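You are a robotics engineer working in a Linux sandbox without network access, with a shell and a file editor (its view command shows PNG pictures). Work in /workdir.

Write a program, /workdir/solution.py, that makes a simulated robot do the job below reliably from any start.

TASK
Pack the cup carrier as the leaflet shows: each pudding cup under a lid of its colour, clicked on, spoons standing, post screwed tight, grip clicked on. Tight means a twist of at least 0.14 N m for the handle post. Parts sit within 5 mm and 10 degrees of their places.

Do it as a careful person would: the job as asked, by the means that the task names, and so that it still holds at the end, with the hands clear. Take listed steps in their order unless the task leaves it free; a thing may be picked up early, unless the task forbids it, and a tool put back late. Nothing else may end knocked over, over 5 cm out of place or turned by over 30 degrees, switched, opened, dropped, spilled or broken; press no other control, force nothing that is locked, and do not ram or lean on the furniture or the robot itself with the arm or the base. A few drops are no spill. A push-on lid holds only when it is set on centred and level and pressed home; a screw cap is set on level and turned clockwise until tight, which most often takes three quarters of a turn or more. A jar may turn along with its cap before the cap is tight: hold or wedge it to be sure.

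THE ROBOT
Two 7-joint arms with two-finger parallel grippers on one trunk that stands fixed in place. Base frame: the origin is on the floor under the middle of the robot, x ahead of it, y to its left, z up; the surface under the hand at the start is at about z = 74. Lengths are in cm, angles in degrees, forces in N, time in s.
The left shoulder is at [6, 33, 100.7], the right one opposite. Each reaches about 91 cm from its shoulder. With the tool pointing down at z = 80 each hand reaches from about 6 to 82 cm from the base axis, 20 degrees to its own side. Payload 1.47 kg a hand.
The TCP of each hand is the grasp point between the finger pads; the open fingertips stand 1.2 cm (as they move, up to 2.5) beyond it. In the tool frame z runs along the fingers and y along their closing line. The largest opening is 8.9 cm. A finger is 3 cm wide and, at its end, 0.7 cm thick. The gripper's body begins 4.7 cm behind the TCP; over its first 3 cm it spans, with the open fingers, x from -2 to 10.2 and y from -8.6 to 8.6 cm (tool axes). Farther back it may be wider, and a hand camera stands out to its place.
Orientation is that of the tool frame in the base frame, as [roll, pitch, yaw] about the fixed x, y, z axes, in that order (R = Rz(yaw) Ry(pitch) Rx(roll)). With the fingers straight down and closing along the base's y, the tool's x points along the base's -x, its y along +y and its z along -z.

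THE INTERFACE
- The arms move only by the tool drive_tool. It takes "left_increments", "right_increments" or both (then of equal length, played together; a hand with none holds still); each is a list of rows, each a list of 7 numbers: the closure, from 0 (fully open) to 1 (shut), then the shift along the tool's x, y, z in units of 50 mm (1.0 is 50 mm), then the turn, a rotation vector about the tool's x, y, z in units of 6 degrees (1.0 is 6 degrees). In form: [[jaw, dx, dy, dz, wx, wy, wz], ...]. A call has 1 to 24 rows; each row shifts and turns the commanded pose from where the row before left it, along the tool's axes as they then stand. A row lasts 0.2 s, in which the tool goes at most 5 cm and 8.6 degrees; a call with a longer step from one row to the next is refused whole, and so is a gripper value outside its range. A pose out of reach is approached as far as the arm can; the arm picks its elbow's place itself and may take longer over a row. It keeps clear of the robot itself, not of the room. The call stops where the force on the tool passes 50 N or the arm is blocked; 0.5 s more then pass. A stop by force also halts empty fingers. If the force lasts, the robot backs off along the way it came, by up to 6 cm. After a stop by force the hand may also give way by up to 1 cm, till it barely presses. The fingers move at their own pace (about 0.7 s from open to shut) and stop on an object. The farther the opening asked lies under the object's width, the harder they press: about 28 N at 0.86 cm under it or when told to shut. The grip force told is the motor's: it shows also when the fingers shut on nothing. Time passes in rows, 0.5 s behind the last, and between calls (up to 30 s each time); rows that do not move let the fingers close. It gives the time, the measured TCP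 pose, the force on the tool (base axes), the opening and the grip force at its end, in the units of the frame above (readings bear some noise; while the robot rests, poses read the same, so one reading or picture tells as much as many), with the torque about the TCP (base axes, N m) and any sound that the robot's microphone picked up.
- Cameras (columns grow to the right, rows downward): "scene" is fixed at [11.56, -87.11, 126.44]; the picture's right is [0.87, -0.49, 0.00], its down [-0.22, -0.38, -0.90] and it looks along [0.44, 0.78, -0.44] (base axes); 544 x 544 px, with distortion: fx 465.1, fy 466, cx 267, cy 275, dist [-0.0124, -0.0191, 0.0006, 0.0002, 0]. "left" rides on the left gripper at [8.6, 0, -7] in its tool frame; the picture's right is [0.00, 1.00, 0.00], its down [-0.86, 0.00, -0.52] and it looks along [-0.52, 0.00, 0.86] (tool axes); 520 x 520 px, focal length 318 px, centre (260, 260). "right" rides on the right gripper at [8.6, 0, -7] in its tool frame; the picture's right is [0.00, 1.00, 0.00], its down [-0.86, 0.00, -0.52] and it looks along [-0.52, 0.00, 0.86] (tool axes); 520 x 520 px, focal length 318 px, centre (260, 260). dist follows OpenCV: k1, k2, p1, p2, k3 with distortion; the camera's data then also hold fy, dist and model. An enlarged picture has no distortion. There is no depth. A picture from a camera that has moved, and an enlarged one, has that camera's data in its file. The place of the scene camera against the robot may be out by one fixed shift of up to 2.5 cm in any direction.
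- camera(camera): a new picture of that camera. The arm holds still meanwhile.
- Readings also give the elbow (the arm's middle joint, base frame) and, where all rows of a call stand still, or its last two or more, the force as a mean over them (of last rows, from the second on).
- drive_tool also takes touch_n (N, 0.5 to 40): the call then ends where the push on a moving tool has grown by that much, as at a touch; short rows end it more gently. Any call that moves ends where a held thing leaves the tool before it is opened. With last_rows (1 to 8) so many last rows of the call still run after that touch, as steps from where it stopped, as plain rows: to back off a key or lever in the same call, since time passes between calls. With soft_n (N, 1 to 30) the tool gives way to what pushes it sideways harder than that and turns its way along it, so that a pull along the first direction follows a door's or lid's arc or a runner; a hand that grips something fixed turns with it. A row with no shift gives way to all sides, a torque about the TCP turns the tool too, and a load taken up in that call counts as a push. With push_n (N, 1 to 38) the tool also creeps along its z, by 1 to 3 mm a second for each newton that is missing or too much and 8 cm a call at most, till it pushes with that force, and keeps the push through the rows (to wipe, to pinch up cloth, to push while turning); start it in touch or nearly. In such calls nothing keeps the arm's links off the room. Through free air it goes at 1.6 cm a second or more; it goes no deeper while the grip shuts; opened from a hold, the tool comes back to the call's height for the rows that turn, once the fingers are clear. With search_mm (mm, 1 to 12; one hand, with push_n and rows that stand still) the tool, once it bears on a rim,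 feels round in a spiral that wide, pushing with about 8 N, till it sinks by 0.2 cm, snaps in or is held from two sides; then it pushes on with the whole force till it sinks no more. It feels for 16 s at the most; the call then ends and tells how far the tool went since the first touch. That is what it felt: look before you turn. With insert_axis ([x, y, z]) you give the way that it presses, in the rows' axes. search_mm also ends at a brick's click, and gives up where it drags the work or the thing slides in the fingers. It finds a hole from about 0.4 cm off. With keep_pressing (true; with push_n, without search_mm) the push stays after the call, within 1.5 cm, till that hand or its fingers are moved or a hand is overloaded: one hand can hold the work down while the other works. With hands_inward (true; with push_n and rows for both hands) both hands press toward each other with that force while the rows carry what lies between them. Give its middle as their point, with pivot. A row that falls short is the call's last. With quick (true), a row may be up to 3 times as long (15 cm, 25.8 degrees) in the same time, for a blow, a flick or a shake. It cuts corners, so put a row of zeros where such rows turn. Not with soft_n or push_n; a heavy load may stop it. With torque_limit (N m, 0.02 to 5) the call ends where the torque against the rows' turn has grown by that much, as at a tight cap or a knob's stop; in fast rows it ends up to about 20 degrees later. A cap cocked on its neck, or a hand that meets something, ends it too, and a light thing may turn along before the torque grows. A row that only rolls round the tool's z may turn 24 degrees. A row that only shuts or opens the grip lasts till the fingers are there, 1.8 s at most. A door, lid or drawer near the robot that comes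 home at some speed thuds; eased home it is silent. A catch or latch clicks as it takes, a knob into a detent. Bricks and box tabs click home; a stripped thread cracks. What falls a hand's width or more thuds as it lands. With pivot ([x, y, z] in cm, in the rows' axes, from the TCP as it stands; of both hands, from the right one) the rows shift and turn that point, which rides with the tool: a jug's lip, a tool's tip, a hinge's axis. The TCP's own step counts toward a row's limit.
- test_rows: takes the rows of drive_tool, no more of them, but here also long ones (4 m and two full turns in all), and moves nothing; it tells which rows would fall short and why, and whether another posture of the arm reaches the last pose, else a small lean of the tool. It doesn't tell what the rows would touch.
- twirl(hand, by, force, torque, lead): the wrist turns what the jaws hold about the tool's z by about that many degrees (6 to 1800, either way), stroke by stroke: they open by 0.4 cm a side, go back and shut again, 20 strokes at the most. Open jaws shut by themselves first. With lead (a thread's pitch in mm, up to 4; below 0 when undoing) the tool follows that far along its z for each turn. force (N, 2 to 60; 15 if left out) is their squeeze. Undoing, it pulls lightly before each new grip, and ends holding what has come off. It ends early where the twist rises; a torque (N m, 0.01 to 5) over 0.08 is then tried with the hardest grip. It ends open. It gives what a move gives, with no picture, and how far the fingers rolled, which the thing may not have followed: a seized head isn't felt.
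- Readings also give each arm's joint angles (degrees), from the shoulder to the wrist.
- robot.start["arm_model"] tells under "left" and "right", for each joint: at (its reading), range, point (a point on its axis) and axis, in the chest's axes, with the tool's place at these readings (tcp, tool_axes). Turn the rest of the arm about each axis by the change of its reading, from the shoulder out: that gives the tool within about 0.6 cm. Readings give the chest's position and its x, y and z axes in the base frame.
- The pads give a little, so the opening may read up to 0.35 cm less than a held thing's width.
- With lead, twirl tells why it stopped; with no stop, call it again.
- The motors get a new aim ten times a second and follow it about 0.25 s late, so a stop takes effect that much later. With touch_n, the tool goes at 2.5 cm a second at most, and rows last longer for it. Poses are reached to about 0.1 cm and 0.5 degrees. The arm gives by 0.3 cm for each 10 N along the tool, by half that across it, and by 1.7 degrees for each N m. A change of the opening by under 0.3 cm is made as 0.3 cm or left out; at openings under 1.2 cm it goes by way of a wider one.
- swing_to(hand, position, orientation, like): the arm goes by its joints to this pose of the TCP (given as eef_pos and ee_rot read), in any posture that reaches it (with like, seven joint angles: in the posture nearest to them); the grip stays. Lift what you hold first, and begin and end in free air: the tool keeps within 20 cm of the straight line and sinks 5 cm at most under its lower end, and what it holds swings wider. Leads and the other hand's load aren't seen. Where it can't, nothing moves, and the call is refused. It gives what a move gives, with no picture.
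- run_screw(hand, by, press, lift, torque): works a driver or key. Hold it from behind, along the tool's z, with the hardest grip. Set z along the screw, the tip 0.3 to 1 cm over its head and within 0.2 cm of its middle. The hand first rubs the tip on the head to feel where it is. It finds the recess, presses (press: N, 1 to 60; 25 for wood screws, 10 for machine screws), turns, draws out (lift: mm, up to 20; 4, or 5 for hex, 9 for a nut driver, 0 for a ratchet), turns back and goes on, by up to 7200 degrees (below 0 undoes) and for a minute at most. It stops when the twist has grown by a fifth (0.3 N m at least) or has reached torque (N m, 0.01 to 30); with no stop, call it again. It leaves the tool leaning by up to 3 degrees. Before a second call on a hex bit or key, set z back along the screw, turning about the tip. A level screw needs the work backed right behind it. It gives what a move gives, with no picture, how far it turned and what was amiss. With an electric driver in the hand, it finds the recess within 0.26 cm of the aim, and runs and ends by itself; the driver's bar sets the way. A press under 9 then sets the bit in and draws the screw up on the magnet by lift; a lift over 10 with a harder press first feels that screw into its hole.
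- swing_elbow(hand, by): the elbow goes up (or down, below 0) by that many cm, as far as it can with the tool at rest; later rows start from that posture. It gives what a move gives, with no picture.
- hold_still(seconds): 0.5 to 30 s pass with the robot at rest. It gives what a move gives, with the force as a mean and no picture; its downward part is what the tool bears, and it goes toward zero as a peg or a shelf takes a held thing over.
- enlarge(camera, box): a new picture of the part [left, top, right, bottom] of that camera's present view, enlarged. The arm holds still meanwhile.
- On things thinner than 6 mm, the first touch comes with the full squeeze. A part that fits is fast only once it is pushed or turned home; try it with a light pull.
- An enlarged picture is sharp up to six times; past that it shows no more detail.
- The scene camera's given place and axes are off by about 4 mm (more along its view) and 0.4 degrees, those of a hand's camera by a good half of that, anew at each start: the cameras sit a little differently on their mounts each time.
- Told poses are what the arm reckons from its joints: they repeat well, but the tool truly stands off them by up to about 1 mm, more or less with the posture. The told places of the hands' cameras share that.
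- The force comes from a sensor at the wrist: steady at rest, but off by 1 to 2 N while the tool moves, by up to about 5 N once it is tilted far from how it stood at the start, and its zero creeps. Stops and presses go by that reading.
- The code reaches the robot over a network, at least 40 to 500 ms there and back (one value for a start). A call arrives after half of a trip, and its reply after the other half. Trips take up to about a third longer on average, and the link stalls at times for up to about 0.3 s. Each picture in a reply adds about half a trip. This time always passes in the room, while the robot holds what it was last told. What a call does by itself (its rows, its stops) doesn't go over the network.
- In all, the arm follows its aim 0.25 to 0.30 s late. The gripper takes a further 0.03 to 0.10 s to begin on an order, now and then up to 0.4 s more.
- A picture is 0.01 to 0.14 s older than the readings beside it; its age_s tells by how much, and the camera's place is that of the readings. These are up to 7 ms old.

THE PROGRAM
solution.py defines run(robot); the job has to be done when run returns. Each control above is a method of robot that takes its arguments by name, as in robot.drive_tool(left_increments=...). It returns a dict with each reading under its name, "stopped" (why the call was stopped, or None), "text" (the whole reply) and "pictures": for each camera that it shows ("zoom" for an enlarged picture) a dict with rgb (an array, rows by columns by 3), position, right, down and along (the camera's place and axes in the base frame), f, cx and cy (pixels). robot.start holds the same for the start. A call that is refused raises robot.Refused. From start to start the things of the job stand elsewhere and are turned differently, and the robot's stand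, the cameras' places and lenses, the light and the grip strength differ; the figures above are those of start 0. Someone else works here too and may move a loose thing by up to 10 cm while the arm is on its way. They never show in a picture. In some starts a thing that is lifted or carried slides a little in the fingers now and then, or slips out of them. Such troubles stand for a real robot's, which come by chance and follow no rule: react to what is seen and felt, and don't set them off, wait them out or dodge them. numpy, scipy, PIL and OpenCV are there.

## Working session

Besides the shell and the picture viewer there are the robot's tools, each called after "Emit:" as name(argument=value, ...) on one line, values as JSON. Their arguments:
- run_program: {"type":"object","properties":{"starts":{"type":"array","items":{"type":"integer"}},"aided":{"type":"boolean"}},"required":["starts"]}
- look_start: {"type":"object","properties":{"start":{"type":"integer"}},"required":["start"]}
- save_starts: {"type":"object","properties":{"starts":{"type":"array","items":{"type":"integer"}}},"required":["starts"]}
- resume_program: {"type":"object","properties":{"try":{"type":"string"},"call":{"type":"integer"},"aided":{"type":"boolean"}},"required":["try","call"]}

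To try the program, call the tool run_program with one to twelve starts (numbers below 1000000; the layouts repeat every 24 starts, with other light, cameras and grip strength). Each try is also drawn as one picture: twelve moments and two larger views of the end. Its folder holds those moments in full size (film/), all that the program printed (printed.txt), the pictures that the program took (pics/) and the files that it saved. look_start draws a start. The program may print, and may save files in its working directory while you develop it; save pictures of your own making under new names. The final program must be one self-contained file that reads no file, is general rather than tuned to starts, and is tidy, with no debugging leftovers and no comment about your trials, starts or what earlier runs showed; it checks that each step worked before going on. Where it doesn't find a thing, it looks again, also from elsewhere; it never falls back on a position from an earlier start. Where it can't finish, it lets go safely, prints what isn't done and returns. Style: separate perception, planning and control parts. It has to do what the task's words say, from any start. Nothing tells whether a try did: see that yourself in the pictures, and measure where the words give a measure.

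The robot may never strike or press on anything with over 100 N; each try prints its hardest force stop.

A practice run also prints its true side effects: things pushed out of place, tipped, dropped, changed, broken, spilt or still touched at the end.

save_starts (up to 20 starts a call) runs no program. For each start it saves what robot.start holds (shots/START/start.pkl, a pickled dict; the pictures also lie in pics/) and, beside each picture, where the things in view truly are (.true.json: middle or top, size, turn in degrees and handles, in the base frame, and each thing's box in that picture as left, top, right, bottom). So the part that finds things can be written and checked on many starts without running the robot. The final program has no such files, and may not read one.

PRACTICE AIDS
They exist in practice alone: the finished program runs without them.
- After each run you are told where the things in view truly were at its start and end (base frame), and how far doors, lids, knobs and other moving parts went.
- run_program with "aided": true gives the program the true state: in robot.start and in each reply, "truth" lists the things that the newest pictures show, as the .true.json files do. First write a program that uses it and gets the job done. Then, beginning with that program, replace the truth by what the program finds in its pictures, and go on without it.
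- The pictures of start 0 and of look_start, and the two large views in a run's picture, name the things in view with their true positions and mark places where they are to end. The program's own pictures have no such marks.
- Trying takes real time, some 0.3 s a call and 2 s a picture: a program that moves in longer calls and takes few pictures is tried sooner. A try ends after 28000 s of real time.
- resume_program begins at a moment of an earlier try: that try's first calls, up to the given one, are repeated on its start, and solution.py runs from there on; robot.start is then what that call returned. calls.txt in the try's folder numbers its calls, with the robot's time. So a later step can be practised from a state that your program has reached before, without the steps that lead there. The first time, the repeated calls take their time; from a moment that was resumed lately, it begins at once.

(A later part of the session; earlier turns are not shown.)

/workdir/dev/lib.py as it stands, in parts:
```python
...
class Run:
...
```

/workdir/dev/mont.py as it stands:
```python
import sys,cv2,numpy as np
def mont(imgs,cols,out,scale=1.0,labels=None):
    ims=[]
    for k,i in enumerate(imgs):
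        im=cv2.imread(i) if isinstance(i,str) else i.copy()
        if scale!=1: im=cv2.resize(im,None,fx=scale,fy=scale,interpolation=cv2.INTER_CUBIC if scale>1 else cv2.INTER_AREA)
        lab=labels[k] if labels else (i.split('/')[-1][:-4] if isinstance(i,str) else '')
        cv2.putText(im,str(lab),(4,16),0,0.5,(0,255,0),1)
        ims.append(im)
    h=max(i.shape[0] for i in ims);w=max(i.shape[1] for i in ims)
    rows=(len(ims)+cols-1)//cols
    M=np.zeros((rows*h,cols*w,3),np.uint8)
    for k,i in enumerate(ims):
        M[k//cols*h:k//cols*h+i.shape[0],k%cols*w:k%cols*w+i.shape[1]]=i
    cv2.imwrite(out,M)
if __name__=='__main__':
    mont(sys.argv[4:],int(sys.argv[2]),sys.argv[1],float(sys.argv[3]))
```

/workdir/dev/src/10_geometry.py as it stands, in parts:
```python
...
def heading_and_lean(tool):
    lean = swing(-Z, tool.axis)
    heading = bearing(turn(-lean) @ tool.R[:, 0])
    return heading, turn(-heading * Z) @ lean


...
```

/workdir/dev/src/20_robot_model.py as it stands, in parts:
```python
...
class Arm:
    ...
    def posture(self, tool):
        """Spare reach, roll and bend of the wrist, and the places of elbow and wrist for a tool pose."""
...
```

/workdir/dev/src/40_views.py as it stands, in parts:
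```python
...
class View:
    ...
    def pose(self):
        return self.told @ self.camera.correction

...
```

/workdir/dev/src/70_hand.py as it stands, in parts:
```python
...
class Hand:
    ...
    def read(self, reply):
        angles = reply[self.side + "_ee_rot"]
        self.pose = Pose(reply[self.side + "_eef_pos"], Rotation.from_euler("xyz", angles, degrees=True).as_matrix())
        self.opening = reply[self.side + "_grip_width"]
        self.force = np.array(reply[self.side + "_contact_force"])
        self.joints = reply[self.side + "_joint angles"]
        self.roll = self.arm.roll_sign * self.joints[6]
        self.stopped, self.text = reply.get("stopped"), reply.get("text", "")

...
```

```bash
cd /workdir/dev; python3 - <<'P'
from lib import *
for name,side,a,b in (('025_start57','left',685,692),('025_start57','right',614,625),('025_start62','right',1018,1031)):
    R=Run(name); h=R.hands[side]; print(name)
    for n in range(a,b+1):
        c=R.calls[n]
        if c[0] in('camera','test_rows'): continue
        h.read(c[2]); p=h.arm.posture(h.pose); hd,ln=heading_and_lean(h.pose)
        print(n,c[0][:5],h.pose.p.round(1),'h%.0f'%hd,ln.round(0),'slack %.2f roll %.0f bend %.0f'%(p.slack,p.roll,p.bend),np.round(h.joints).astype(int).tolist())
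print(R.start['arm_model']['right']['range'])
P
```

```text
025_start57
685 drive [57.7 13.1 78.6] h0 [ 0. -3.  0.] slack 18.23 roll 24 bend 37 [25, 28, -3, 112, 0, 37, 22]
686 drive [57.7 13.1 80.7] h0 [ 1. -3.  0.] slack 18.12 roll 24 bend 40 [25, 26, -4, 111, 0, 40, 22]
688 drive [67.4  3.8 87.4] h-8 [-0. -6.  0.] slack 5.96 roll 19 bend 59 [26, 42, -1, 73, -2, 59, 19]
691 drive [70.5  0.  85.5] h-8 [-0. -2.  0.] slack 0.04 roll 20 bend 82 [22, 74, 30, 22, -29, 86, 25]
692 drive [70.5 -0.1 85.4] h-8 [-0. -2.  0.] slack 0.01 roll 20 bend 83 [22, 73, 30, 22, -29, 86, 25]
025_start57
614 drive [65.2 -0.3 87.4] h49 [-0. -6.  0.] slack 6.38 roll 22 bend 58 [39, 43, -15, 74, 14, 59, -28]
617 drive [ 65.2 -10.   99.2] h49 [0. 0. 0.] slack 4.21 roll 28 bend 81 [32, 36, -17, 64, 10, 82, -33]
618 swing [ 65.2 -10.   99.2] h49 [0. 0. 0.] slack 4.19 roll 28 bend 81 [21, 35, 0, 65, 0, 81, -28]
620 drive [69.6 -0.4 85.7] h49 [-0. -2.  0.] slack 0.94 roll 22 bend 75 [26, 61, 1, 42, -1, 75, -22]
621 drive [70.5  0.1 84.9] h49 [-0. -2.  0.] slack 0.01 roll 22 bend 82 [27, 74, 2, 20, -1, 85, -22]
622 drive [70.6  0.3 84.7] h49 [-0. -2.  0.] slack 0.03 roll 22 bend 81 [27, 75, 2, 18, -1, 85, -21]
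623 drive [70.6  0.4 84.6] h49 [-0. -2.  0.] slack 0.07 roll 22 bend 80 [27, 75, 2, 18, -1, 85, -21]
624 drive [70.5  0.3 84.5] h49 [ 0. -2.  0.] slack 0.02 roll 22 bend 82 [26, 70, 3, 28, -2, 81, -22]
625 drive [70.5  0.3 84.5] h49 [ 0. -2.  0.] slack 0.01 roll 22 bend 82 [26, 70, 3, 28, -2, 81, -22]
025_start62
1018 drive [47.6  0.7 92.7] h-53 [  0. -45.   0.] slack 13.44 roll -125 bend 79 [-119, -70, 157, 30, 158, -93, -76]
1020 drive [47.6  0.6 92.7] h-54 [  0. -45.   0.] slack 13.32 roll -125 bend 79 [-120, -72, 158, 26, 158, -96, -76]
1022 drive [47.5  0.4 92.7] h-54 [  0. -45.   0.] slack 13.28 roll -125 bend 80 [-120, -71, 157, 28, 158, -95, -75]
1024 drive [47.4  0.3 92.6] h-55 [  0. -44.   0.] slack 13.23 roll -126 bend 80 [-120, -71, 158, 27, 158, -96, -74]
1027 drive [47.3  0.2 92.6] h-56 [  1. -44.   0.] slack 13.26 roll -127 bend 80 [-120, -70, 157, 29, 159, -95, -73]
1030 drive [47.3  0.  92.6] h-57 [  1. -44.   0.] slack 13.25 roll -127 bend 80 [-120, -71, 155, 28, 161, -96, -74]
[[-175.0, 175.0], [-116.0, 118.0], [-175.0, 175.0], [-3.0, 181.0], [-175.0, 175.0], [-95.0, 178.0], [-175.0, 175.0]]
```

```bash
cd /workdir/dev; python3 - <<'P'
from lib import *
for name,side,a,b in (('025_start62','right',1003,1018),):
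    R=Run(name); h=R.hands[side]; print(name)
    for n in range(a,b+1):
        c=R.calls[n]
        if c[0] in('camera',): continue
        if c[0]=='test_rows': print(n,'test',c[2]['text'][:150].replace('\n',' ')); continue
        h.read(c[2]); p=h.arm.posture(h.pose); hd,ln=heading_and_lean(h.pose)
        print(n,c[0][:5],h.pose.p.round(1),'h%.0f'%hd,ln.round(0),'slack %.2f roll %.0f bend %.0f'%(p.slack,p.roll,p.bend),np.round(h.joints).astype(int).tolist(), np.round(c[1].get('like',0)))
import collections
cnt=collections.Counter()
for d in sorted(glob.glob('/workdir/runs/02[35]_*')):
    R=Run(d.split('/')[-1]); m=[]
    for n,c in enumerate(R.calls[1:],1):
        for s in ('left','right'):
            j=c[2].get(s+'_joint angles')
            if j is not None and abs(j[2])>95: m.append((n,s[0]))
    if m: print(d[-11:],len(m),m[0],m[-1])
P
```

```text
025_start62
1003 drive [ 56.1 -13.2  92.2] h-90 [0. 0. 0.] slack 15.91 roll -111 bend 59 [12, 16, 10, 105, -3, 60, 113] 0
1004 drive [ 56.2 -13.   91. ] h-90 [-0. -0.  0.] slack 15.89 roll -112 bend 59 [13, 17, 10, 105, -4, 59, 114] 0
1005 drive [ 56.3 -13.   90.9] h-90 [-0. -0.  0.] slack 15.83 roll -112 bend 59 [13, 17, 10, 105, -4, 59, 114] 0
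1006 drive [ 56.3 -13.   94. ] h-90 [-0. -0.  0.] slack 14.85 roll -112 bend 63 [13, 15, 10, 102, -3, 63, 114] 0
1008 test every row is in reach
1009 drive [ 56.2 -12.9  94.3] h15 [-0.  0.  0.] slack 14.92 roll -7 bend 63 [4, 15, 20, 102, -6, 63, 11] 0
1010 drive [ 56.2 -12.9  92.1] h15 [0. 0. 0.] slack 15.71 roll -7 bend 60 [4, 17, 20, 105, -6, 60, 11] 0
1011 drive [ 56.  -12.9  92. ] h15 [ 0. -0.  0.] slack 16.10 roll -7 bend 59 [4, 16, 20, 106, -6, 59, 11] 0
1012 drive [ 56.2 -12.9  94.8] h15 [0. 1. 0.] slack 14.54 roll -7 bend 64 [4, 16, 20, 101, -6, 64, 11] 0
1013 test every row is in reach
1014 drive [ 60.7 -30.1  92.7] h105 [ -0. -45.   0.] slack 9.50 roll 129 bend 88 [-28, 33, 20, 87, 30, 83, -124] 0
1016 test every row is in reach
1017 drive [ 53.6 -13.2  92.7] h18 [  0. -45.   0.] slack 35.29 roll 12 bend -15 [-63, -17, 96, 136, 103, 2, -81] 0
1018 drive [47.6  0.7 92.7] h-53 [  0. -45.   0.] slack 13.44 roll -125 bend 79 [-119, -70, 157, 30, 158, -93, -76] 0
023_start44 1 (83, 'l') (83, 'l')
023_start46 1 (43, 'l') (43, 'l')
025_start50 1 (62, 'l') (62, 'l')
025_start62 8 (43, 'l') (1030, 'r')
025_start66 13 (2, 'r') (1004, 'l')
```

```bash
cd /workdir/dev; wc -l src/*; cat build.sh; ls ../runs | tail -5
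```

```text
    14 src/00_head.py
   121 src/10_geometry.py
   116 src/20_robot_model.py
    53 src/30_shapes.py
    55 src/31_things.py
   297 src/40_views.py
    95 src/41_models.py
   569 src/50_scene.py
   139 src/60_space.py
   340 src/61_moves.py
   157 src/70_hand.py
   464 src/80_task.py
  2420 total
#!/bin/bash
# build.sh [final]
cd /workdir; python3 - "$1" <<'P'
import glob,sys
s='\n\n\n'.join(open(f).read().strip('\n') for f in sorted(glob.glob('dev/src/*.py')))+'\n'
if sys.argv[1]!='final': s+=open('dev/debug.py').read()
open('solution.py','w').write(s); compile(s,'solution.py','exec')
P
025_start57
025_start62
025_start66
025_start69
025_start70
```

```bash
cd /workdir/dev; cat src/00_head.py src/10_geometry.py src/20_robot_model.py src/30_shapes.py src/31_things.py
```

```text
"""Packs the cup carrier as its leaflet shows: cups, lids, spoons, handle post, grip."""

import itertools
import math
from collections import namedtuple
from contextlib import suppress
from functools import cached_property, lru_cache

import cv2
import numpy as np
from scipy.ndimage import gaussian_filter, gaussian_filter1d, maximum_filter
from scipy.optimize import least_squares
from scipy.spatial import ConvexHull, cKDTree
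from scipy.spatial.transform import Rotation
# ======================================================================================
# Geometry (centimetres and degrees, in the robot's base frame unless said otherwise)
# ======================================================================================

X, Y, Z = np.eye(3)
POINTING_DOWN = np.diag([1.0, -1.0, -1.0])  # fingers down, hand camera on the far side


def unit(v):
    return v / max(math.sqrt(v @ v), 1e-9)


def flat(v):
    return np.array([v[0], v[1], 0.0])


def wrap(angle):
    return (angle + 180.0) % 360.0 - 180.0


def bearing(v):
    return math.degrees(math.atan2(v[1], v[0]))


def toward(angle):
    return np.array([math.cos(math.radians(angle)), math.sin(math.radians(angle)), 0.0])


def cross(a, b):
    return np.array([a[1] * b[2] - a[2] * b[1], a[2] * b[0] - a[0] * b[2], a[0] * b[1] - a[1] * b[0]])


def angle_between(a, b):
    return math.degrees(math.acos(min(1.0, max(-1.0, unit(a) @ unit(b)))))


def turn(vector):
    """Rotation matrix of a rotation vector."""
    return cv2.Rodrigues(np.radians(np.asarray(vector, float)))[0]


def turn_of(matrix):
    """Rotation vector of a rotation matrix."""
    return Rotation.from_matrix(matrix).as_rotvec(degrees=True)


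def swing(a, b):
    """Rotation vector of the shortest turn from direction a to direction b."""
    axis = cross(a, b)
    if np.linalg.norm(axis) < 1e-9:
        axis = cross(a, X if abs(a[0]) < 0.9 else Y)
    return unit(axis) * angle_between(a, b)


class Pose:
    """A rigid transform; calling it maps points."""

    def __init__(self, p=(0.0, 0.0, 0.0), R=None):
        self.p = np.array(p, float)
        self.R = np.eye(3) if R is None else R

    def __matmul__(self, other):
        return Pose(self(other.p), self.R @ other.R)

    def __call__(self, points):
        return np.asarray(points, float) @ self.R.T + self.p

    def inverse(self):
        return Pose(-self.R.T @ self.p, self.R.T)

    def moved(self, shift):
        return Pose(self.p + shift, self.R)

    def turned(self, vector, pivot=None):
        pivot, R = self.p if pivot is None else pivot, turn(vector)
        return Pose(pivot + R @ (self.p - pivot), R @ self.R)

    def apart(self, other):
        """The distance and the angle between two poses."""
        cosine = (np.sum(self.R * other.R) - 1) / 2
        return np.linalg.norm(self.p - other.p), math.degrees(math.acos(min(1.0, max(-1.0, cosine))))

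    @property
    def axis(self):
        return self.R[:, 2]

    @property
    def tilt(self):
        return angle_between(self.axis, Z)

    @property
    def yaw(self):
        return bearing(turn(swing(self.axis, Z)) @ self.R[:, 0])


def upright(p, yaw=0.0):
    return Pose(p, turn(yaw * Z))


def tool_pose(p, heading, lean=(0.0, 0.0, 0.0)):
    """Tool pose from its heading (the side its camera is on) and its lean off the vertical."""
    return Pose(p, turn(heading * Z) @ turn(lean) @ POINTING_DOWN)


def heading_and_lean(tool):
    lean = swing(-Z, tool.axis)
    heading = bearing(turn(-lean) @ tool.R[:, 0])
    return heading, turn(-heading * Z) @ lean


def box_distance(points, low, high):
    """Signed distance of each point to the nearest of some axis-aligned boxes."""
    over = np.abs(points.T.copy()[:, None] - (low + high).T[..., None] / 2) - (high - low).T[..., None] / 2
    return (np.sqrt((np.maximum(over, 0) ** 2).sum(0)) + np.minimum(over.max(0), 0)).min(0)


def within(points, low, high):
    """Those of the points that lie in an axis-aligned box."""
    for axis in (2, 0, 1):
        points = points[(points[:, axis] > low[axis]) & (points[:, axis] < high[axis])]
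    return points
# ======================================================================================
# Model of the robot
# ======================================================================================

MAX_OPENING = 8.89
WRIST_ROLL_LIMIT = 155.0
LEAST_SLACK = 0.8  # of the arm's full stretch


def fingertip(opening):
    """How far the fingertips stand beyond the TCP; the fingers swing on a linkage."""
    return math.sqrt(5.5 ** 2 - (opening / 2 - 0.9) ** 2) - 2.98


@lru_cache(maxsize=None)
def hand_boxes(opening):
    """The hand as (low, high) corners of boxes in the tool frame; the first four are the finger ends."""
    half, tip = opening / 2, fingertip(opening)
    boxes = []
    for width, thick, back, front in ((1.5, 0.75, 1.3, 0.0), (1.5, 1.2, 3.2, 1.3), (1.7, 2.4, 4.8, 3.2),
                                      (1.7, 4.2, 9.0, 4.8)):
        boxes.append(((-width, half, tip - back), (width, half + thick, tip - front)))
        boxes.append(((-width, -half - thick, tip - back), (width, -half, tip - front)))
    boxes += [((-2.6, -5.4, -9.0), (2.6, 5.4, -4.7)), ((-3.9, -5.4, -14.0), (3.9, 5.4, -9.0)),
              ((-5.0, -5.0, -30.0), (5.0, 5.0, -14.0)), ((-5.8, -2.0, -12.0), (-2.5, 2.0, -6.6)),
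              ((3.0, -2.2, -13.0), (11.2, 2.2, -5.9))]
    boxes = np.array(boxes)
    return boxes[:, 0], boxes[:, 1]


def box_corners(low, high):
    picks = np.array(list(itertools.product((0, 1), repeat=3)))
    return low[:, None] + picks * (high - low)[:, None]


Posture = namedtuple("Posture", "slack roll bend elbow wrist")


class Arm:
    """Reach of one arm with its elbow up."""

    def __init__(self, side, start):
        model = start["arm_model"][side]
        points, axes = np.array(model["point"]), np.array(model["axis"])
        tcp, tool_z = np.array(model["tcp"]), np.array(model["tool_axes"])[2]
        self.sign = 1 if side == "left" else -1
        self.shoulder = points[1] + np.array(start["chest position"])
        self.upper = np.linalg.norm(points[3] - points[1])
        self.fore = np.linalg.norm(points[4] - points[3])
        self.crank = math.radians(min(angle_between(s * axes[4], points[4] - points[3]) for s in (1, -1)))
        self.length = (tcp - points[5]) @ tool_z
        self.offset = np.linalg.norm(tcp - points[5] - self.length * tool_z)
        self.swivel_sign, self.roll_sign = np.sign(axes[0, 2]), -np.sign(axes[6] @ tool_z)

    def azimuth(self, tool):
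        return bearing(tool.p - self.length * tool.axis - self.shoulder)

    def posture(self, tool):
        """Spare reach, roll and bend of the wrist, and the places of elbow and wrist for a tool pose."""
        z = tool.axis
        flange = tool.p - self.length * z
        outward = across = unit(cross(z, cross(Z, flange - self.shoulder)))
        for _ in range(4):
            wrist = flange - self.offset * across
            span = wrist - self.shoulder
            distance, ahead = np.linalg.norm(span), unit(flat(span))
            cosine = (self.fore ** 2 + distance ** 2 - self.upper ** 2) / (2 * self.fore * distance)
            slope = math.asin(span[2] / distance) - math.acos(min(1.0, max(-1.0, cosine)))
            forearm = ahead * math.cos(slope - self.crank) + Z * math.sin(slope - self.crank)
            aside = forearm - z * (forearm @ z)
            sign = 1.0 if aside @ outward >= 0 else -1.0
            across = unit(sign * aside + 0.15 * outward)
        roll = math.degrees(math.atan2(-cross(across, tool.R[:, 0]) @ z, across @ tool.R[:, 0]))
        elbow = wrist - self.fore * (ahead * math.cos(slope) + Z * math.sin(slope))
        return Posture(self.upper + self.fore - distance, roll, sign * angle_between(forearm, z), elbow, wrist)

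    def joints(self, tool):
        """About the joint angles of that posture."""
        _, roll, bend, elbow, wrist = self.posture(tool)
        upper, ahead = elbow - self.shoulder, unit(flat(wrist - self.shoulder))
        return [self.swivel_sign * bearing(ahead), bearing((upper[2], upper @ ahead)) - 10, 0.0,
                angle_between(upper, wrist - elbow) + 23, 0.0, bend, self.roll_sign * roll]

    def strain(self, tool):
        """How awkward a tool pose is for the arm; infinite if it is out of reach."""
        slack, roll, bend, _, wrist = self.posture(tool)
        if not (LEAST_SLACK - 0.1 <= slack <= 40 and abs(roll) <= WRIST_ROLL_LIMIT and -60 < bend < 140
                and math.hypot(*wrist[:2]) > 26 and tool.p[1] * self.sign > -28):
            return math.inf
        return 0.25 * max(0.0, 3 - slack) + 0.6 * (roll / WRIST_ROLL_LIMIT) ** 4 + 0.06 * max(0.0, 30 - abs(bend))

    def pulled_in(self, tool):
        """The tool pose, drawn toward the shoulder as far as it takes to be within reach."""
        for _ in range(4):
            short = LEAST_SLACK - self.posture(tool).slack
            if short <= 0.02:
                break
            tool = tool.moved(-1.1 * short * toward(self.azimuth(tool)))
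        return tool

    def unwound_heading(self, tool, roll=None):
        """The tool's heading, with as many full turns as the wrist's roll stands for."""
        roll = self.posture(tool).roll if roll is None else roll
        near = self.azimuth(tool) + roll
        return near + wrap(heading_and_lean(tool)[0] - near)

    def sweep(self, a, b, step=1.5, roll=None):
        """Poses on the straight way from a to b; the wrist rolls the way round that its joint allows."""
        heading_a, heading_b = self.unwound_heading(a, roll), self.unwound_heading(b)
        if a.apart(b)[1] < 20:
            heading_b = heading_a + wrap(heading_b - heading_a)
        lean_a, lean_b = heading_and_lean(a)[1], heading_and_lean(b)[1]
        turning = abs(heading_b - heading_a) + np.linalg.norm(lean_b - lean_a)
        count = max(1, math.ceil(max(np.linalg.norm(b.p - a.p) / step, turning / 4.0)))
        return [tool_pose(a.p + t * (b.p - a.p), heading_a + t * (heading_b - heading_a),
                          lean_a + t * (lean_b - lean_a)) for t in np.arange(1, count + 1) / count]
# ======================================================================================
# Models of the things (origin in the middle of the foot, z up, the front toward -x)
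# ======================================================================================


def lathe(*profile, at=(0.0, 0.0), sides=32):
    """Corners of a convex solid of revolution from its (radius, height) profile."""
    angles = np.linspace(0, 2 * np.pi, sides, endpoint=False)
    return np.concatenate([np.stack([at[0] + r * np.cos(angles), at[1] + r * np.sin(angles),
                                     np.full(sides, float(z))], 1) for r, z in profile])


def block(low, high, rounding=0.0):
    """Corners of a box, with rounded edges if asked."""
    corners = box_corners(np.array([low]) + rounding, np.array([high]) - rounding)[0]
    if not rounding:
        return corners
    arc = [unit(np.array(v, float)) for v in itertools.product((0, 1, 2), repeat=3) if max(v) == 2]
    sides = np.sign(corners - corners.mean(0))
    return (corners[:, None] + rounding * sides[:, None] * np.array(arc)).reshape(-1, 3)


def bowl(half_width, half_height, middle, lip, back):
    """Corners of a spoon's bowl, hollow toward -x."""
    rings = lathe(*[(math.cos(a), math.sin(a)) for a in np.linspace(0, 1.4, 5)], sides=24)
    return np.stack([lip + (back - lip) * rings[:, 2], half_width * rings[:, 0],
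                     middle + half_height * rings[:, 1]], 1)


class Shape:
    """A thing as a stack of convex solids, the lowest first."""

    def __init__(self, *solids):
        self.solids = solids
        self.corners = np.concatenate(solids)
        self.height = self.corners[:, 2].max()
        self.middle = np.array([0.0, 0.0, self.height / 2])
        self.radius = np.linalg.norm(self.corners - self.middle, axis=1).max()

    @cached_property
    def surface(self):
        """Points all over the surface, about half a centimetre apart (more on large things)."""
        points, spacing = [], max(0.45, self.radius / 25)
        for solid in self.solids:
            for a, b, c in solid[ConvexHull(solid).simplices]:
                count = math.ceil(max(map(np.linalg.norm, (a - b, b - c, c - a))) / spacing)
                u, v = np.array([(i, j) for i in range(count + 1) for j in range(count + 1 - i)]).T / count
                points.append(a + u[:, None] * (b - a) + v[:, None] * (c - a))
        points = np.concatenate([self.corners] + points)
        return points[np.unique(np.round(points / spacing), axis=0, return_index=True)[1]]

    def lowest(self, pose):
        return pose(self.corners)[:, 2].min()


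BOARD_THICKNESS = 1.6
PLATE_TOP, RING_TOP, SOCKET_TOP, STUD_TOP = 0.8, 2.8, 3.2, 2.4
PLATE_HALF = np.array([8.77, 13.47])
RINGS = [(x, y) for x in (4.5, -4.5) for y in (8.0, 0.0, -8.0)]
SOCKETS = [(7.29, -4.0), (0.0, -12.2), (-7.29, -4.0), (7.29, 4.0), (-7.29, 4.0), (0.0, 12.2)]
CARRIER = Shape(block((*-PLATE_HALF, 0), (*PLATE_HALF, PLATE_TOP)),
                *[lathe((2.7, PLATE_TOP), (2.7, RING_TOP), at=at) for at in RINGS],
                *[lathe((0.85, PLATE_TOP), (0.85, SOCKET_TOP), at=at, sides=12) for at in SOCKETS],
                lathe((0.3, PLATE_TOP), (0.3, STUD_TOP), sides=8))
CUP = Shape(lathe((1.99, 0), (2.45, 4.85)), lathe((2.56, 4.85), (2.56, 5.02)))
LID = Shape(lathe((2.77, 0), (2.77, 1.08)), lathe((2.3, 1.08), (2.02, 1.58)))
LID_ON_CUP, GRIP_ON_POST = 4.42, 10.11  # heights of their feet once they are clicked on
LIDDED_CUP = Shape(lathe((1.99, 0), (2.41, LID_ON_CUP)), *[solid + LID_ON_CUP * Z for solid in LID.solids])
SPOON = Shape(lathe((0.4, 0), (0.4, 8.1), sides=12), bowl(1.1, 1.6, 9.5, -0.15, 0.3))
POST = Shape(lathe((0.9, 0), (0.9, 7.7)), lathe((1.29, 7.7), (1.29, 9.65)), lathe((0.6, 9.65), (0.6, 11.62)))
GRIP = Shape(lathe((1.22, 0), (1.22, 1.4)), block((-1.25, -3.8, 1.4), (1.25, 3.8, 3.03), 0.45))
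HOLDER = Shape(lathe((0.85, 0), (0.85, 2.4), sides=12))  # where a spoon or the post stands at first
LEAFLET = Shape(block((0.0, -21.0, 0.0), (0.5, 21.0, 29.7)))
LEAFLET_LEAN, LEAFLET_FOOT = 29.5, 0.5
LEAFLET_DISCS = [(0.0, y, z) for z in (7.9, 4.85) for y in (-12.4, -15.1, -17.8)]  # in the order of RINGS

LABEL_HALF_WIDTH = 62.0  # degrees round a cup
SPOON_NECK, SPOON_BOWL = 7.7, 9.5  # heights

# How the fingers may take a part: across which width, at which height and from which sides, and the
# bites: how far that point lies behind the fingertips and off the pads' middle, and what that costs.
Pinch = namedtuple("Pinch", "width height sides bites")
ANY_TURN = tuple(range(0, 360, 15))
LOW_BITES = [(depth, offset, 2.5 * (0.7 - depth) + 0.4 * abs(offset))
             for depth in (0.7, 0.55, 0.4) for offset in (0.0, 0.8, -0.8)]
DEEP_BITES = [(2.2, 0.0, 0.0), (1.4, 0.0, 0.3), (1.2, 0.6, 0.5), (1.2, -0.6, 0.5)]
CORNER_BITES = [(0.55, 0.0, 1.5), (0.55, 0.9, 1.5), (0.55, -0.9, 1.5)]
TIP_BITES = [(0.28, 0.0, 1.5), (0.15, 1.2, 2.0), (0.15, -1.2, 2.0)]

# A kind of part: its shape, how it may rest besides standing, the turns that leave it the same,
# how deep it enters its seat, and its pinches.
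Kind = namedtuple("Kind", "name shape rests turns entry pinches")
CUPS = Kind("cup", CUP, [turn(84 * Y), turn(180 * Y)], (0,), RING_TOP - PLATE_TOP,
            [Pinch(5.1, 4.93, ANY_TURN, DEEP_BITES), Pinch(4.25, 0.9, ANY_TURN, CORNER_BITES)])
LIDDED_CUPS = CUPS._replace(shape=LIDDED_CUP, pinches=[Pinch(5.55, LID_ON_CUP + 0.55, ANY_TURN, DEEP_BITES)])
LIDS = Kind("lid", LID, [turn(22 * Y), turn(180 * Y)], ANY_TURN, 0.6,
            [Pinch(5.55, 0.9, ANY_TURN, LOW_BITES), Pinch(5.55, 0.4, ANY_TURN, CORNER_BITES)])
SPOONS = Kind("spoon", SPOON, [turn(90 * Y), turn(90 * Y) @ turn(180 * Z)], (0,), SOCKET_TOP - PLATE_TOP,
              [Pinch(0.8, SPOON_NECK, (90, 270), [(0.7, 0.0, 0.0)]),
               Pinch(2.2, SPOON_BOWL, (0, 180), [(0.9, 0.0, 0.3)])]
              + [Pinch(0.8, height, range(0, 360, 45), TIP_BITES) for height in (6.5, 5.5, 4.5, 3.5, 2.5)])
POSTS = Kind("post", POST, [turn(87 * Y)], ANY_TURN, STUD_TOP - PLATE_TOP,
             [Pinch(2.55, 8.7, ANY_TURN, [(1.7, 0.0, 0.0), (1.0, 0.0, 0.3), (0.7, 0.8, 0.6), (0.7, -0.8, 0.6)])])
GRIPS = Kind("grip", GRIP, [turn(90 * Y), turn(180 * Y)], (0, 180), 1.5,
             [Pinch(2.5, 2.2, (90, 270), [(1.0, 0.0, 0.0), (0.7, 0.0, 0.3)]), Pinch(7.6, 2.0, (0, 180), CORNER_BITES),
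              Pinch(7.6, 2.2, (0, 180), [(1.0, 0.0, 0.8), (0.7, 0.0, 1.0), (0.6, 0.8, 1.2), (0.6, -0.8, 1.2)])])
FLAVOURS = ("pink", "yellow", "brown")
KINDS_OF_COLOUR = {**{colour: (CUPS, LIDS) for colour in FLAVOURS}, "teal": (SPOONS,)}
```

```bash
cd /workdir/dev; cat src/40_views.py src/41_models.py
```

```text
# ======================================================================================
# Perception: pictures, outlines and pose fitting
# ======================================================================================

# Mixes of red, green and blue in which a thing stands out from the grey around it.
TINTS = {"pink": (1.0, -0.9, -0.1), "yellow": (0.55, 0.45, -1.0), "brown": (1.0, -0.45, -0.55),
         "teal": (-1.0, 0.6, 0.4), "white": (0.2, 0.2, 0.2)}


class Camera:
    """A hand's camera, and what is learnt about how it really sits on its mount."""

    SPREAD = (0.22, 0.22, 0.4, 0.3, 0.3, 0.3)

    def __init__(self, picture, tool):
        self.picture, self.tool = picture, tool
        self.correction = Pose()
        self.mount = tool.inverse() @ View(picture, self, tool, MAX_OPENING).pose

    def set_error(self, error):
        self.correction = Pose(error[:3], turn(error[3:]))

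    def aimed(self, point, heading, lean, distance, dip=0.0):
        """The tool pose from which the camera sees a point; dip tells how far under the picture's middle."""
        tool = tool_pose((0, 0, 0), heading, lean * Y)
        return tool.moved(point - (tool @ self.mount)(distance * unit(Z + dip * Y)))

    def field(self, opening, shape, held):
        """A test of which points of the tool frame would show beside the hand and the thing it holds."""
        view = View(self.picture, self, self.tool, opening)
        view.hide(shape, self.tool @ held)
        return lambda points: view.shows(view.project(self.tool(points)))


class View:
    """One picture of a hand's camera."""

    def __init__(self, picture, camera, tool, opening):
        axes = np.stack([picture["right"], picture["down"], picture["along"]], 1)
        self.told = Pose(picture["position"], Rotation.from_matrix(axes).as_matrix())
        self.camera, self.tool, self.opening = camera, tool, opening
        self.f, self.centre = picture["f"], np.array([picture["cx"], picture["cy"]]) - 0.5
        self.raw = np.asarray(picture["rgb"])
        self.size = np.array(self.raw.shape[1::-1])
        self.channels = {}

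    @property
    def pose(self):
        return self.told @ self.camera.correction

    def project(self, points):
        local = self.pose.inverse()(points)
        return self.centre + self.f * local[..., :2] / np.maximum(local[..., 2:], 0.5)

    def on_level(self, pixel, height):
        """Where the ray through a pixel meets a level plane."""
        pose = self.pose
        ray = pose.R @ np.append((np.asarray(pixel) - self.centre) / self.f, 1.0)
        return pose.p + ray * (height - pose.p[2]) / min(ray[2], -0.05)

    def paint(self, image, corners, value):
        hull = cv2.convexHull(np.round(self.project(corners) * 8).astype(np.int32))
        cv2.fillConvexPoly(image, hull, value, shift=3)

    def silhouette(self, shape, pose):
        image = np.zeros(self.raw.shape[:2], np.uint8)
        for solid in shape.solids:
            self.paint(image, pose(solid), 1)
        return image > 0

    @cached_property
    def free(self):
        """Pixels that are neither on the picture's border nor behind the hand itself."""
        image = np.ones(self.raw.shape[:2], np.uint8)
        for corners in box_corners(*hand_boxes(self.opening))[:9]:
            self.paint(image, self.tool(corners), 0)
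        return cv2.erode(image, np.ones((5, 5)), borderValue=0) > 0

    def hide(self, shape, pose):
        self.free &= cv2.dilate(self.silhouette(shape, pose).astype(np.uint8), np.ones((9, 9))) == 0

    def shows(self, pixels):
        u, v = np.moveaxis(np.clip(np.round(pixels), 0, self.size - 1).astype(int), -1, 0)
        return self.free[v, u]

    @cached_property
    def rgb(self):
        """The picture with the colour cast of its greys taken out and their brightness set to 100."""
        pixels = self.raw[self.free][::7].astype(np.float32) + 2
        light = pixels.mean(1)
        pixels = pixels[(light > np.percentile(light, 15)) & (light <= np.percentile(light, 75))]
        cast = np.median(pixels / pixels.mean(1, keepdims=True), axis=0)
        return (self.raw + np.float32(2)) / cast * np.float32(100 / np.median(pixels))

    def channel(self, tint):
        """A one-channel picture in which things of this colour are bright."""
        if tint not in self.channels:
            image = self.rgb @ np.float32(TINTS[tint])
            if tint == "brown":  # yellow and pink things would be brighter still
                others = cv2.erode((self.masks["yellow"] | self.masks["pink"]).astype(np.uint8), np.ones((5, 5)))
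                image[(cv2.dilate(others, np.ones((9, 9))) > 0) & ~self.masks["brown"]] = 0.0
            self.channels[tint] = image
        return self.channels[tint]

    @cached_property
    def masks(self):
        """For each colour of part, the pixels that have it."""
        red, green, blue = np.moveaxis(cv2.GaussianBlur(self.rgb, (0, 0), 0.8), 2, 0)
        light = (red + green + blue) / 3
        a, b = (red - green) / light, ((red + green) / 2 - blue) / light
        hue, depth = np.degrees(np.arctan2(b, a)), np.hypot(a, b)
        masks = {"pink": (hue > -10) & (hue <= 31) & (depth > 0.17) & (light > 45),
                 "brown": (hue > 31) & (hue <= 55) & (depth > 0.28) & (light < 125),
                 "yellow": (hue > 58) & (hue <= 112) & (depth > 0.29),
                 "teal": (np.abs(wrap(hue - 199)) < 20) & (depth > 0.25)}
        return {colour: mask & self.free for colour, mask in masks.items()}

    def soft_mask(self, colour):
        return cv2.GaussianBlur(self.masks[colour].astype(np.float32), (0, 0), 1.5)

    def sample(self, image, pixels):
        pixels = pixels.astype(np.float32)
        return cv2.remap(image, pixels[..., 0], pixels[..., 1], cv2.INTER_LINEAR, borderMode=cv2.BORDER_REPLICATE)

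    def depth(self, things):
        """For each pixel, roughly how far off the nearest of these (shape, pose) pairs is."""
        eye = self.pose.p
        solids = [pose(solid) for shape, pose in things for solid in shape.solids]
        solids = [(np.linalg.norm(s.mean(0) - eye), s) for s in solids
                  if ((s - eye) @ self.pose.axis).min() > 1 and np.ptp(s, axis=0).max() < 15]
        image = np.full(self.raw.shape[:2], 1e3, np.float32)
        for distance, solid in sorted(solids, key=lambda pair: -pair[0]):
            self.paint(image, solid, float(distance))
        return cv2.erode(image, np.ones((5, 5)))


def outline(shape, pose, view, inner=False, spacing=3.0):
    """Points on a shape's outline, in its own frame, and the outline's normals in the picture."""
    points, normals, hulls = [], [], []
    for solid in shape.solids:
        pixels = view.project(pose(solid))
        loop = cv2.convexHull(pixels.astype(np.float32), returnPoints=False)[:, 0]
        ahead = np.roll(loop, -1)
        sides = pixels[ahead] - pixels[loop]
        lengths = np.linalg.norm(sides, axis=1) + 1e-9
        ends = np.cumsum(lengths)
        count = int(np.clip(ends[-1] / spacing, 8, 360 / spacing))
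        along = (np.arange(count) + 0.5) * ends[-1] / count
        side = np.searchsorted(ends, along)
        rest = ((ends[side] - along) / lengths[side])[:, None]
        outward = sides[:, ::-1] * (1, -1) / lengths[:, None]
        points.append(solid[loop[side]] * rest + solid[ahead[side]] * (1 - rest))
        normals.append(outward[side])
        hulls.append((outward, (outward * pixels[loop]).sum(1)))
    eye = pose.inverse()(view.pose.p)[2]
    nearness = [-abs(solid[:, 2].mean() - eye) for solid in shape.solids]
    for i, own in enumerate(points):
        pixels, shown = view.project(pose(own)), np.ones(len(own), bool)
        for j, (outward, offsets) in enumerate(hulls):
            if j != i and (not inner or nearness[j] > nearness[i]):
                shown &= (pixels @ outward.T - offsets).max(1) > (0.7 if nearness[j] > nearness[i] else 0.0)
        points[i], normals[i] = own[shown], normals[i][shown]
    return np.concatenate(points), np.concatenate(normals)


def find_edges(view, tint, pixels, normals, reach):
    """Offset along each normal to the clearest edge within reach, and that edge's contrast."""
    steps = np.arange(-reach - 2.5, reach + 2.6, 0.5)
    line = pixels[:, None] + steps[:, None] * normals[:, None]
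    across = normals[:, None, ::-1] * (1, -1)

    def slope(name):
        profile = sum(view.sample(view.channel(name), line + k * across) for k in (-1, 0, 1)) / 3
        return -2 * gaussian_filter1d(profile, 1.6, axis=1, order=1)

    contrast = np.abs(slope("white")) if tint is None else slope(tint)
    if tint not in (None, "white"):
        contrast = np.where(contrast > 0, np.hypot(contrast, np.minimum(np.abs(slope("white")), 2 * contrast)), 0)
    strength = np.tanh(contrast / 2.5) if tint is None else contrast  # glints are not to outshine an outline
    weighted = np.where(np.abs(steps) <= reach, strength * np.exp(-0.7 * (steps / reach) ** 2), -np.inf)
    weighted[:, 1:-1][(contrast[:, 1:-1] < contrast[:, :-2]) | (contrast[:, 1:-1] < contrast[:, 2:])] = -np.inf
    best, rows = weighted.argmax(1).clip(1, len(steps) - 2), np.arange(len(pixels))
    before, peak, after = (contrast[rows, best + k] for k in (-1, 0, 1))
    shift = np.clip((after - before) / (2 * np.maximum(2 * peak - before - after, 1e-6)), -0.5, 0.5)
    return steps[best] + 0.5 * shift, np.where(np.isfinite(weighted[rows, best]), peak, 0.0)


class Model:
    """How a thing looks: its shape, its colour if it has one, and how deep it stands in a holder."""

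    def __init__(self, shape, tint, sunk=-1.0):
        self.shape, self.tint, self.sunk = shape, tint, sunk

    def edges(self, pose, view):
        points, normals = outline(self.shape, pose, view, inner=self.tint is None)
        return points[points[:, 2] > self.sunk], normals[points[:, 2] > self.sunk]


class Evidence:
    """Some views of a thing, less whatever known things hide in them."""

    def __init__(self, model, views, others=()):
        self.model = model
        self.views, self.others, self.depths = views, others, {}

    def visible(self, view, points):
        """Which of these points a view shows."""
        pixels = view.project(points)
        shown = view.shows(pixels)
        if self.others and shown.any():
            if view not in self.depths:
                self.depths[view] = view.depth(self.others)
            u, v = np.round(pixels[shown]).astype(int).T
            shown[shown] = self.depths[view][v, u] > np.linalg.norm(points[shown] - view.pose.p, axis=1)
        return shown

    def colour_share(self, pose):
        """How much of the thing's place in the views has its colour."""
        points = self.model.shape.surface
        points = pose(points[points[:, 2] > self.model.sunk] * (0.8, 0.8, 1.0))
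        hits = [view.masks[self.model.tint][tuple(np.round(view.project(points[self.visible(view, points)]))
                                                  .astype(int).T[::-1])] for view in self.views]
        return np.concatenate(hits + [[False]]).mean()

    def measure(self, pose, reach):
        """For each view: the visible outline points, their normals, and the edges found near them."""
        for view in self.views:
            middle = view.pose.inverse()(pose(self.model.shape.middle))
            if middle[2] < 4 or np.abs(middle[:2]).max() - self.model.shape.radius > 0.85 * middle[2]:
                continue
            points, normals = self.model.edges(pose, view)
            points = pose(points)
            pixels, shown = view.project(points), self.visible(view, points)
            if shown.sum() >= 6:
                offsets, contrast = find_edges(view, self.model.tint, pixels[shown], normals[shown], reach)
                yield view, points[shown], normals[shown], offsets, contrast

    def match(self, pose, tolerance=1.2):
        """The share of the visible outline that lies on an edge, and the number of points seen."""
        hits = [(np.abs(offsets) < tolerance) & (contrast > 1.5)
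                for *_, offsets, contrast in self.measure(pose, 3.0)]
        hits = np.concatenate(hits) if hits else np.zeros(0)
        return (hits.mean() if len(hits) else 0.0), len(hits)

    def rough_match(self, pose, margin=0.4):
        """The share of the outline that has the thing's colour this far inside it, and not this far outside."""
        hits = [[0.0]]
        for view, points, normals, *_ in self.measure(pose, 1.0):
            step = normals * margin * view.f / np.linalg.norm(points - view.pose.p, axis=1, keepdims=True)
            inside, outside = view.sample(view.soft_mask(self.model.tint), view.project(points) + [-step, step])
            hits.append(inside - outside)
        return np.concatenate(hits).mean()

    def match_all_round(self, pose, tolerance):
        """Like match, but edges of all directions count alike, so that two straight lines are not enough."""
        hits, seen = np.zeros((2, 3))
        for _, _, normals, offsets, contrast in self.measure(pose, 3.0):
            doubled = (normals @ (1, 1j)) ** 2
            groups = np.minimum(np.abs(np.angle(doubled / doubled.mean(), deg=True)) // 60, 2).astype(int)
            hits += np.bincount(groups, (np.abs(offsets) < tolerance) & (contrast > 1.5), 3)
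            seen += np.bincount(groups, minlength=3)
        return np.mean((hits + 0.5) / (seen + 2)), seen.sum()

    def score(self, pose, tolerance=1.5, enough=30, coloured=0.5):
        """How well the views bear a pose out, from 0 to 1, if so many points are seen and so much is coloured."""
        share, count = (self.match if self.model.tint else self.match_all_round)(pose, tolerance)
        share *= min(1.0, count / enough)
        return share * min(1.0, self.colour_share(pose) / coloured) if self.model.tint else share

    def fit(self, guess, spread, reaches=(10, 6, 4, 2.5, 2), axes=np.eye(3), pivot=None):
        """The pose near a guess that puts the outline on the edges.

        The spread tells how far the guess may be off: three shifts along the axes, three turns about them.
        """
        pivot = guess(self.model.shape.middle) if pivot is None else pivot
        firmness, state, pose = np.maximum(spread, 1e-4) ** -2.0, np.zeros(6), guess
        for reach in reaches:
            rows, gaps, weights = [], [], []
            for view, points, normals, offsets, contrast in self.measure(pose, reach):
                local = view.pose.inverse()(points)
                slant = (normals * local[:, :2]).sum(1) / local[:, 2]
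                push = np.column_stack([normals, -slant]) * view.f / local[:, 2:] @ view.pose.R.T @ axes
                lever = (points - pivot) @ axes - state[:3]
                rows.append(np.hstack([push, np.radians(np.cross(lever, push))]))
                gaps.append(offsets)
                weights.append(np.clip(contrast / 4 - 0.25, 0, 1) * min(0.4, 24 / len(offsets)))
            if not rows:
                break
            rows, gaps, weights = np.vstack(rows), np.concatenate(gaps), np.concatenate(weights)
            step = np.zeros(6)
            for scale in np.geomspace(reach, max(reach / 5, 0.5), 5):
                trust = weights / (1 + ((gaps - rows @ step) / scale) ** 2) / max(1.0, reach / 2.5) ** 2
                step = np.linalg.solve(rows.T * trust @ rows + np.diag(firmness),
                                       rows.T @ (trust * gaps) - firmness * state)
            state += step
            pose = guess.turned(axes @ state[3:], pivot).moved(axes @ state[:3])
        return pose


class DrawnModel(Model):
    """A thing known by fixed edges: points on them, and directions from their bright to their dark side."""

    def __init__(self, shape, lines):
        super().__init__(shape, "white")
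        self.points, self.tangents, self.darker = (np.concatenate(column) for column in zip(*lines))

    def edges(self, pose, view):
        pixels = view.project(pose(self.points))
        normals = (view.project(pose(self.points + 0.01 * self.tangents)) - pixels)[:, ::-1] * (1, -1)
        side = ((view.project(pose(self.points + 0.01 * self.darker)) - pixels) * normals).sum(1)
        return self.points, normals * (np.sign(side) / (np.linalg.norm(normals, axis=1) + 1e-9))[:, None]


def circle_line(at, height, radius, count, bright_inside):
    outward = lathe((1.0, 0.0), sides=count)
    return np.array([*at, height]) + radius * outward, np.cross(Z, outward), outward * (1 if bright_inside else -1)


def straight_line(a, b, darker, count):
    return np.linspace(a, b, count), np.tile(unit(np.subtract(b, a)), (count, 1)), np.tile(darker, (count, 1))


def carrier_model(taken=()):
    """The carrier's edges, without the rings and sockets at these places."""
    lines = [circle_line(at, RING_TOP, radius, 28, outer)
             for at in RINGS if at not in taken for radius, outer in ((2.69, True), (2.29, False))]
    lines += [circle_line(at, SOCKET_TOP - depth, radius, 12, outer)
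              for at in SOCKETS if at not in taken for radius, depth, outer in ((0.85, 0.0, True), (0.47, 0.15, False))]
    corner = np.append(PLATE_HALF, PLATE_TOP - 0.1)
    for s in (1, -1):
        lines.append(straight_line(corner * (s, -0.9, 1), corner * (s, 0.9, 1), s * X, 20))
        lines.append(straight_line(corner * (-0.9, s, 1), corner * (0.9, s, 1), s * Y, 14))
    return DrawnModel(CARRIER, lines)


def scan(model, views, turns, low, high, height, step, count=4, points_used=140):
    """The poses on a level grid at which a model's outline best follows the edges in some views."""
    xs, ys = np.arange(low[0], high[0], step), np.arange(low[1], high[1], step)
    votes, seen = np.zeros((2, len(turns), len(xs), len(ys)))
    tile = max(1, round(9.0 / step))
    for view in views:
        blur = max(0.8, 0.45 * step * view.f / (view.pose.p[2] - height))
        image = cv2.GaussianBlur(np.log(view.channel("white")), (0, 0), blur)
        slope = np.stack([cv2.Sobel(image, -1, 1, 0), cv2.Sobel(image, -1, 0, 1)], 2) * blur / 8
        slope /= np.linalg.norm(slope, axis=2, keepdims=True) + 0.02
        field = np.dstack([slope, np.ones_like(image)]) * view.free[..., None]
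        for (k, R), i, j in itertools.product(enumerate(turns), range(0, len(xs), tile), range(0, len(ys), tile)):
            cell = k, slice(i, i + tile), slice(j, j + tile)
            places = np.stack(np.meshgrid(xs[cell[1]], ys[cell[2]], [height], indexing="ij"), -1)[:, :, 0]
            middle = Pose(places.mean((0, 1)), R)
            if np.abs(view.project(middle.p) - view.centre).max() > view.size[0]:
                continue
            points, normals = model.edges(middle, view)
            keep = slice(None, None, 1 + len(points) // points_used)
            found = view.sample(field, view.project(places.reshape(-1, 1, 3) + points[keep] @ R.T))
            agreement = -(found[..., :2] * normals[keep]).sum(2)
            if model.tint is None:
                agreement = np.abs(agreement) - np.abs((found[..., 1::-1] * (1, -1) * normals[keep]).sum(2))
            votes[cell] += agreement.mean(1).reshape(places.shape[:2])
            seen[cell] += found[..., 2].mean(1).reshape(places.shape[:2])
    score = votes / (seen + 0.7)
    peaks = np.argwhere(score >= maximum_filter(score, (3, 7, 7)))
    peaks = sorted(peaks, key=lambda peak: -score[tuple(peak)])[:count]
    return [Pose((xs[i], ys[j], height), turns[k]) for k, i, j in peaks]


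CARRIER_MODEL = carrier_model()


def calibrate(views, carrier):
    """Learns the cameras' mounts from views of the carrier at its known height; gives the carrier's pose."""
    marks, sightings = CARRIER_MODEL.points[::5], []
    for view in views:
        evidence = Evidence(CARRIER_MODEL, [view])
        pose = evidence.fit(carrier, (1, 1, 1, 1, 1, 2), (14, 12, 9, 6, 4, 3, 2, 2))
        share, count = evidence.match(pose)
        if share > 0.55 and count > 200:
            pixels = view.project(pose(marks))
            sightings.append((view, marks[view.shows(pixels)], pixels[view.shows(pixels)]))
    cameras = list(dict.fromkeys(view.camera for view, *_ in sightings))

    def apply(state):
        for camera, error in zip(cameras, state[3:].reshape(-1, 6)):
            camera.set_error(error)
        return carrier.turned(state[2] * Z).moved(flat(state))

    def misfit(state):
        pose = apply(state)
        gaps = [(view.project(pose(shown)) - pixels).ravel() * 0.3 for view, shown, pixels in sightings]
        return np.concatenate(gaps + [state[:3] * 0.1] + list(state[3:].reshape(-1, 6) / Camera.SPREAD))

    return apply(least_squares(misfit, np.zeros(3 + 6 * len(cameras))).x)
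```

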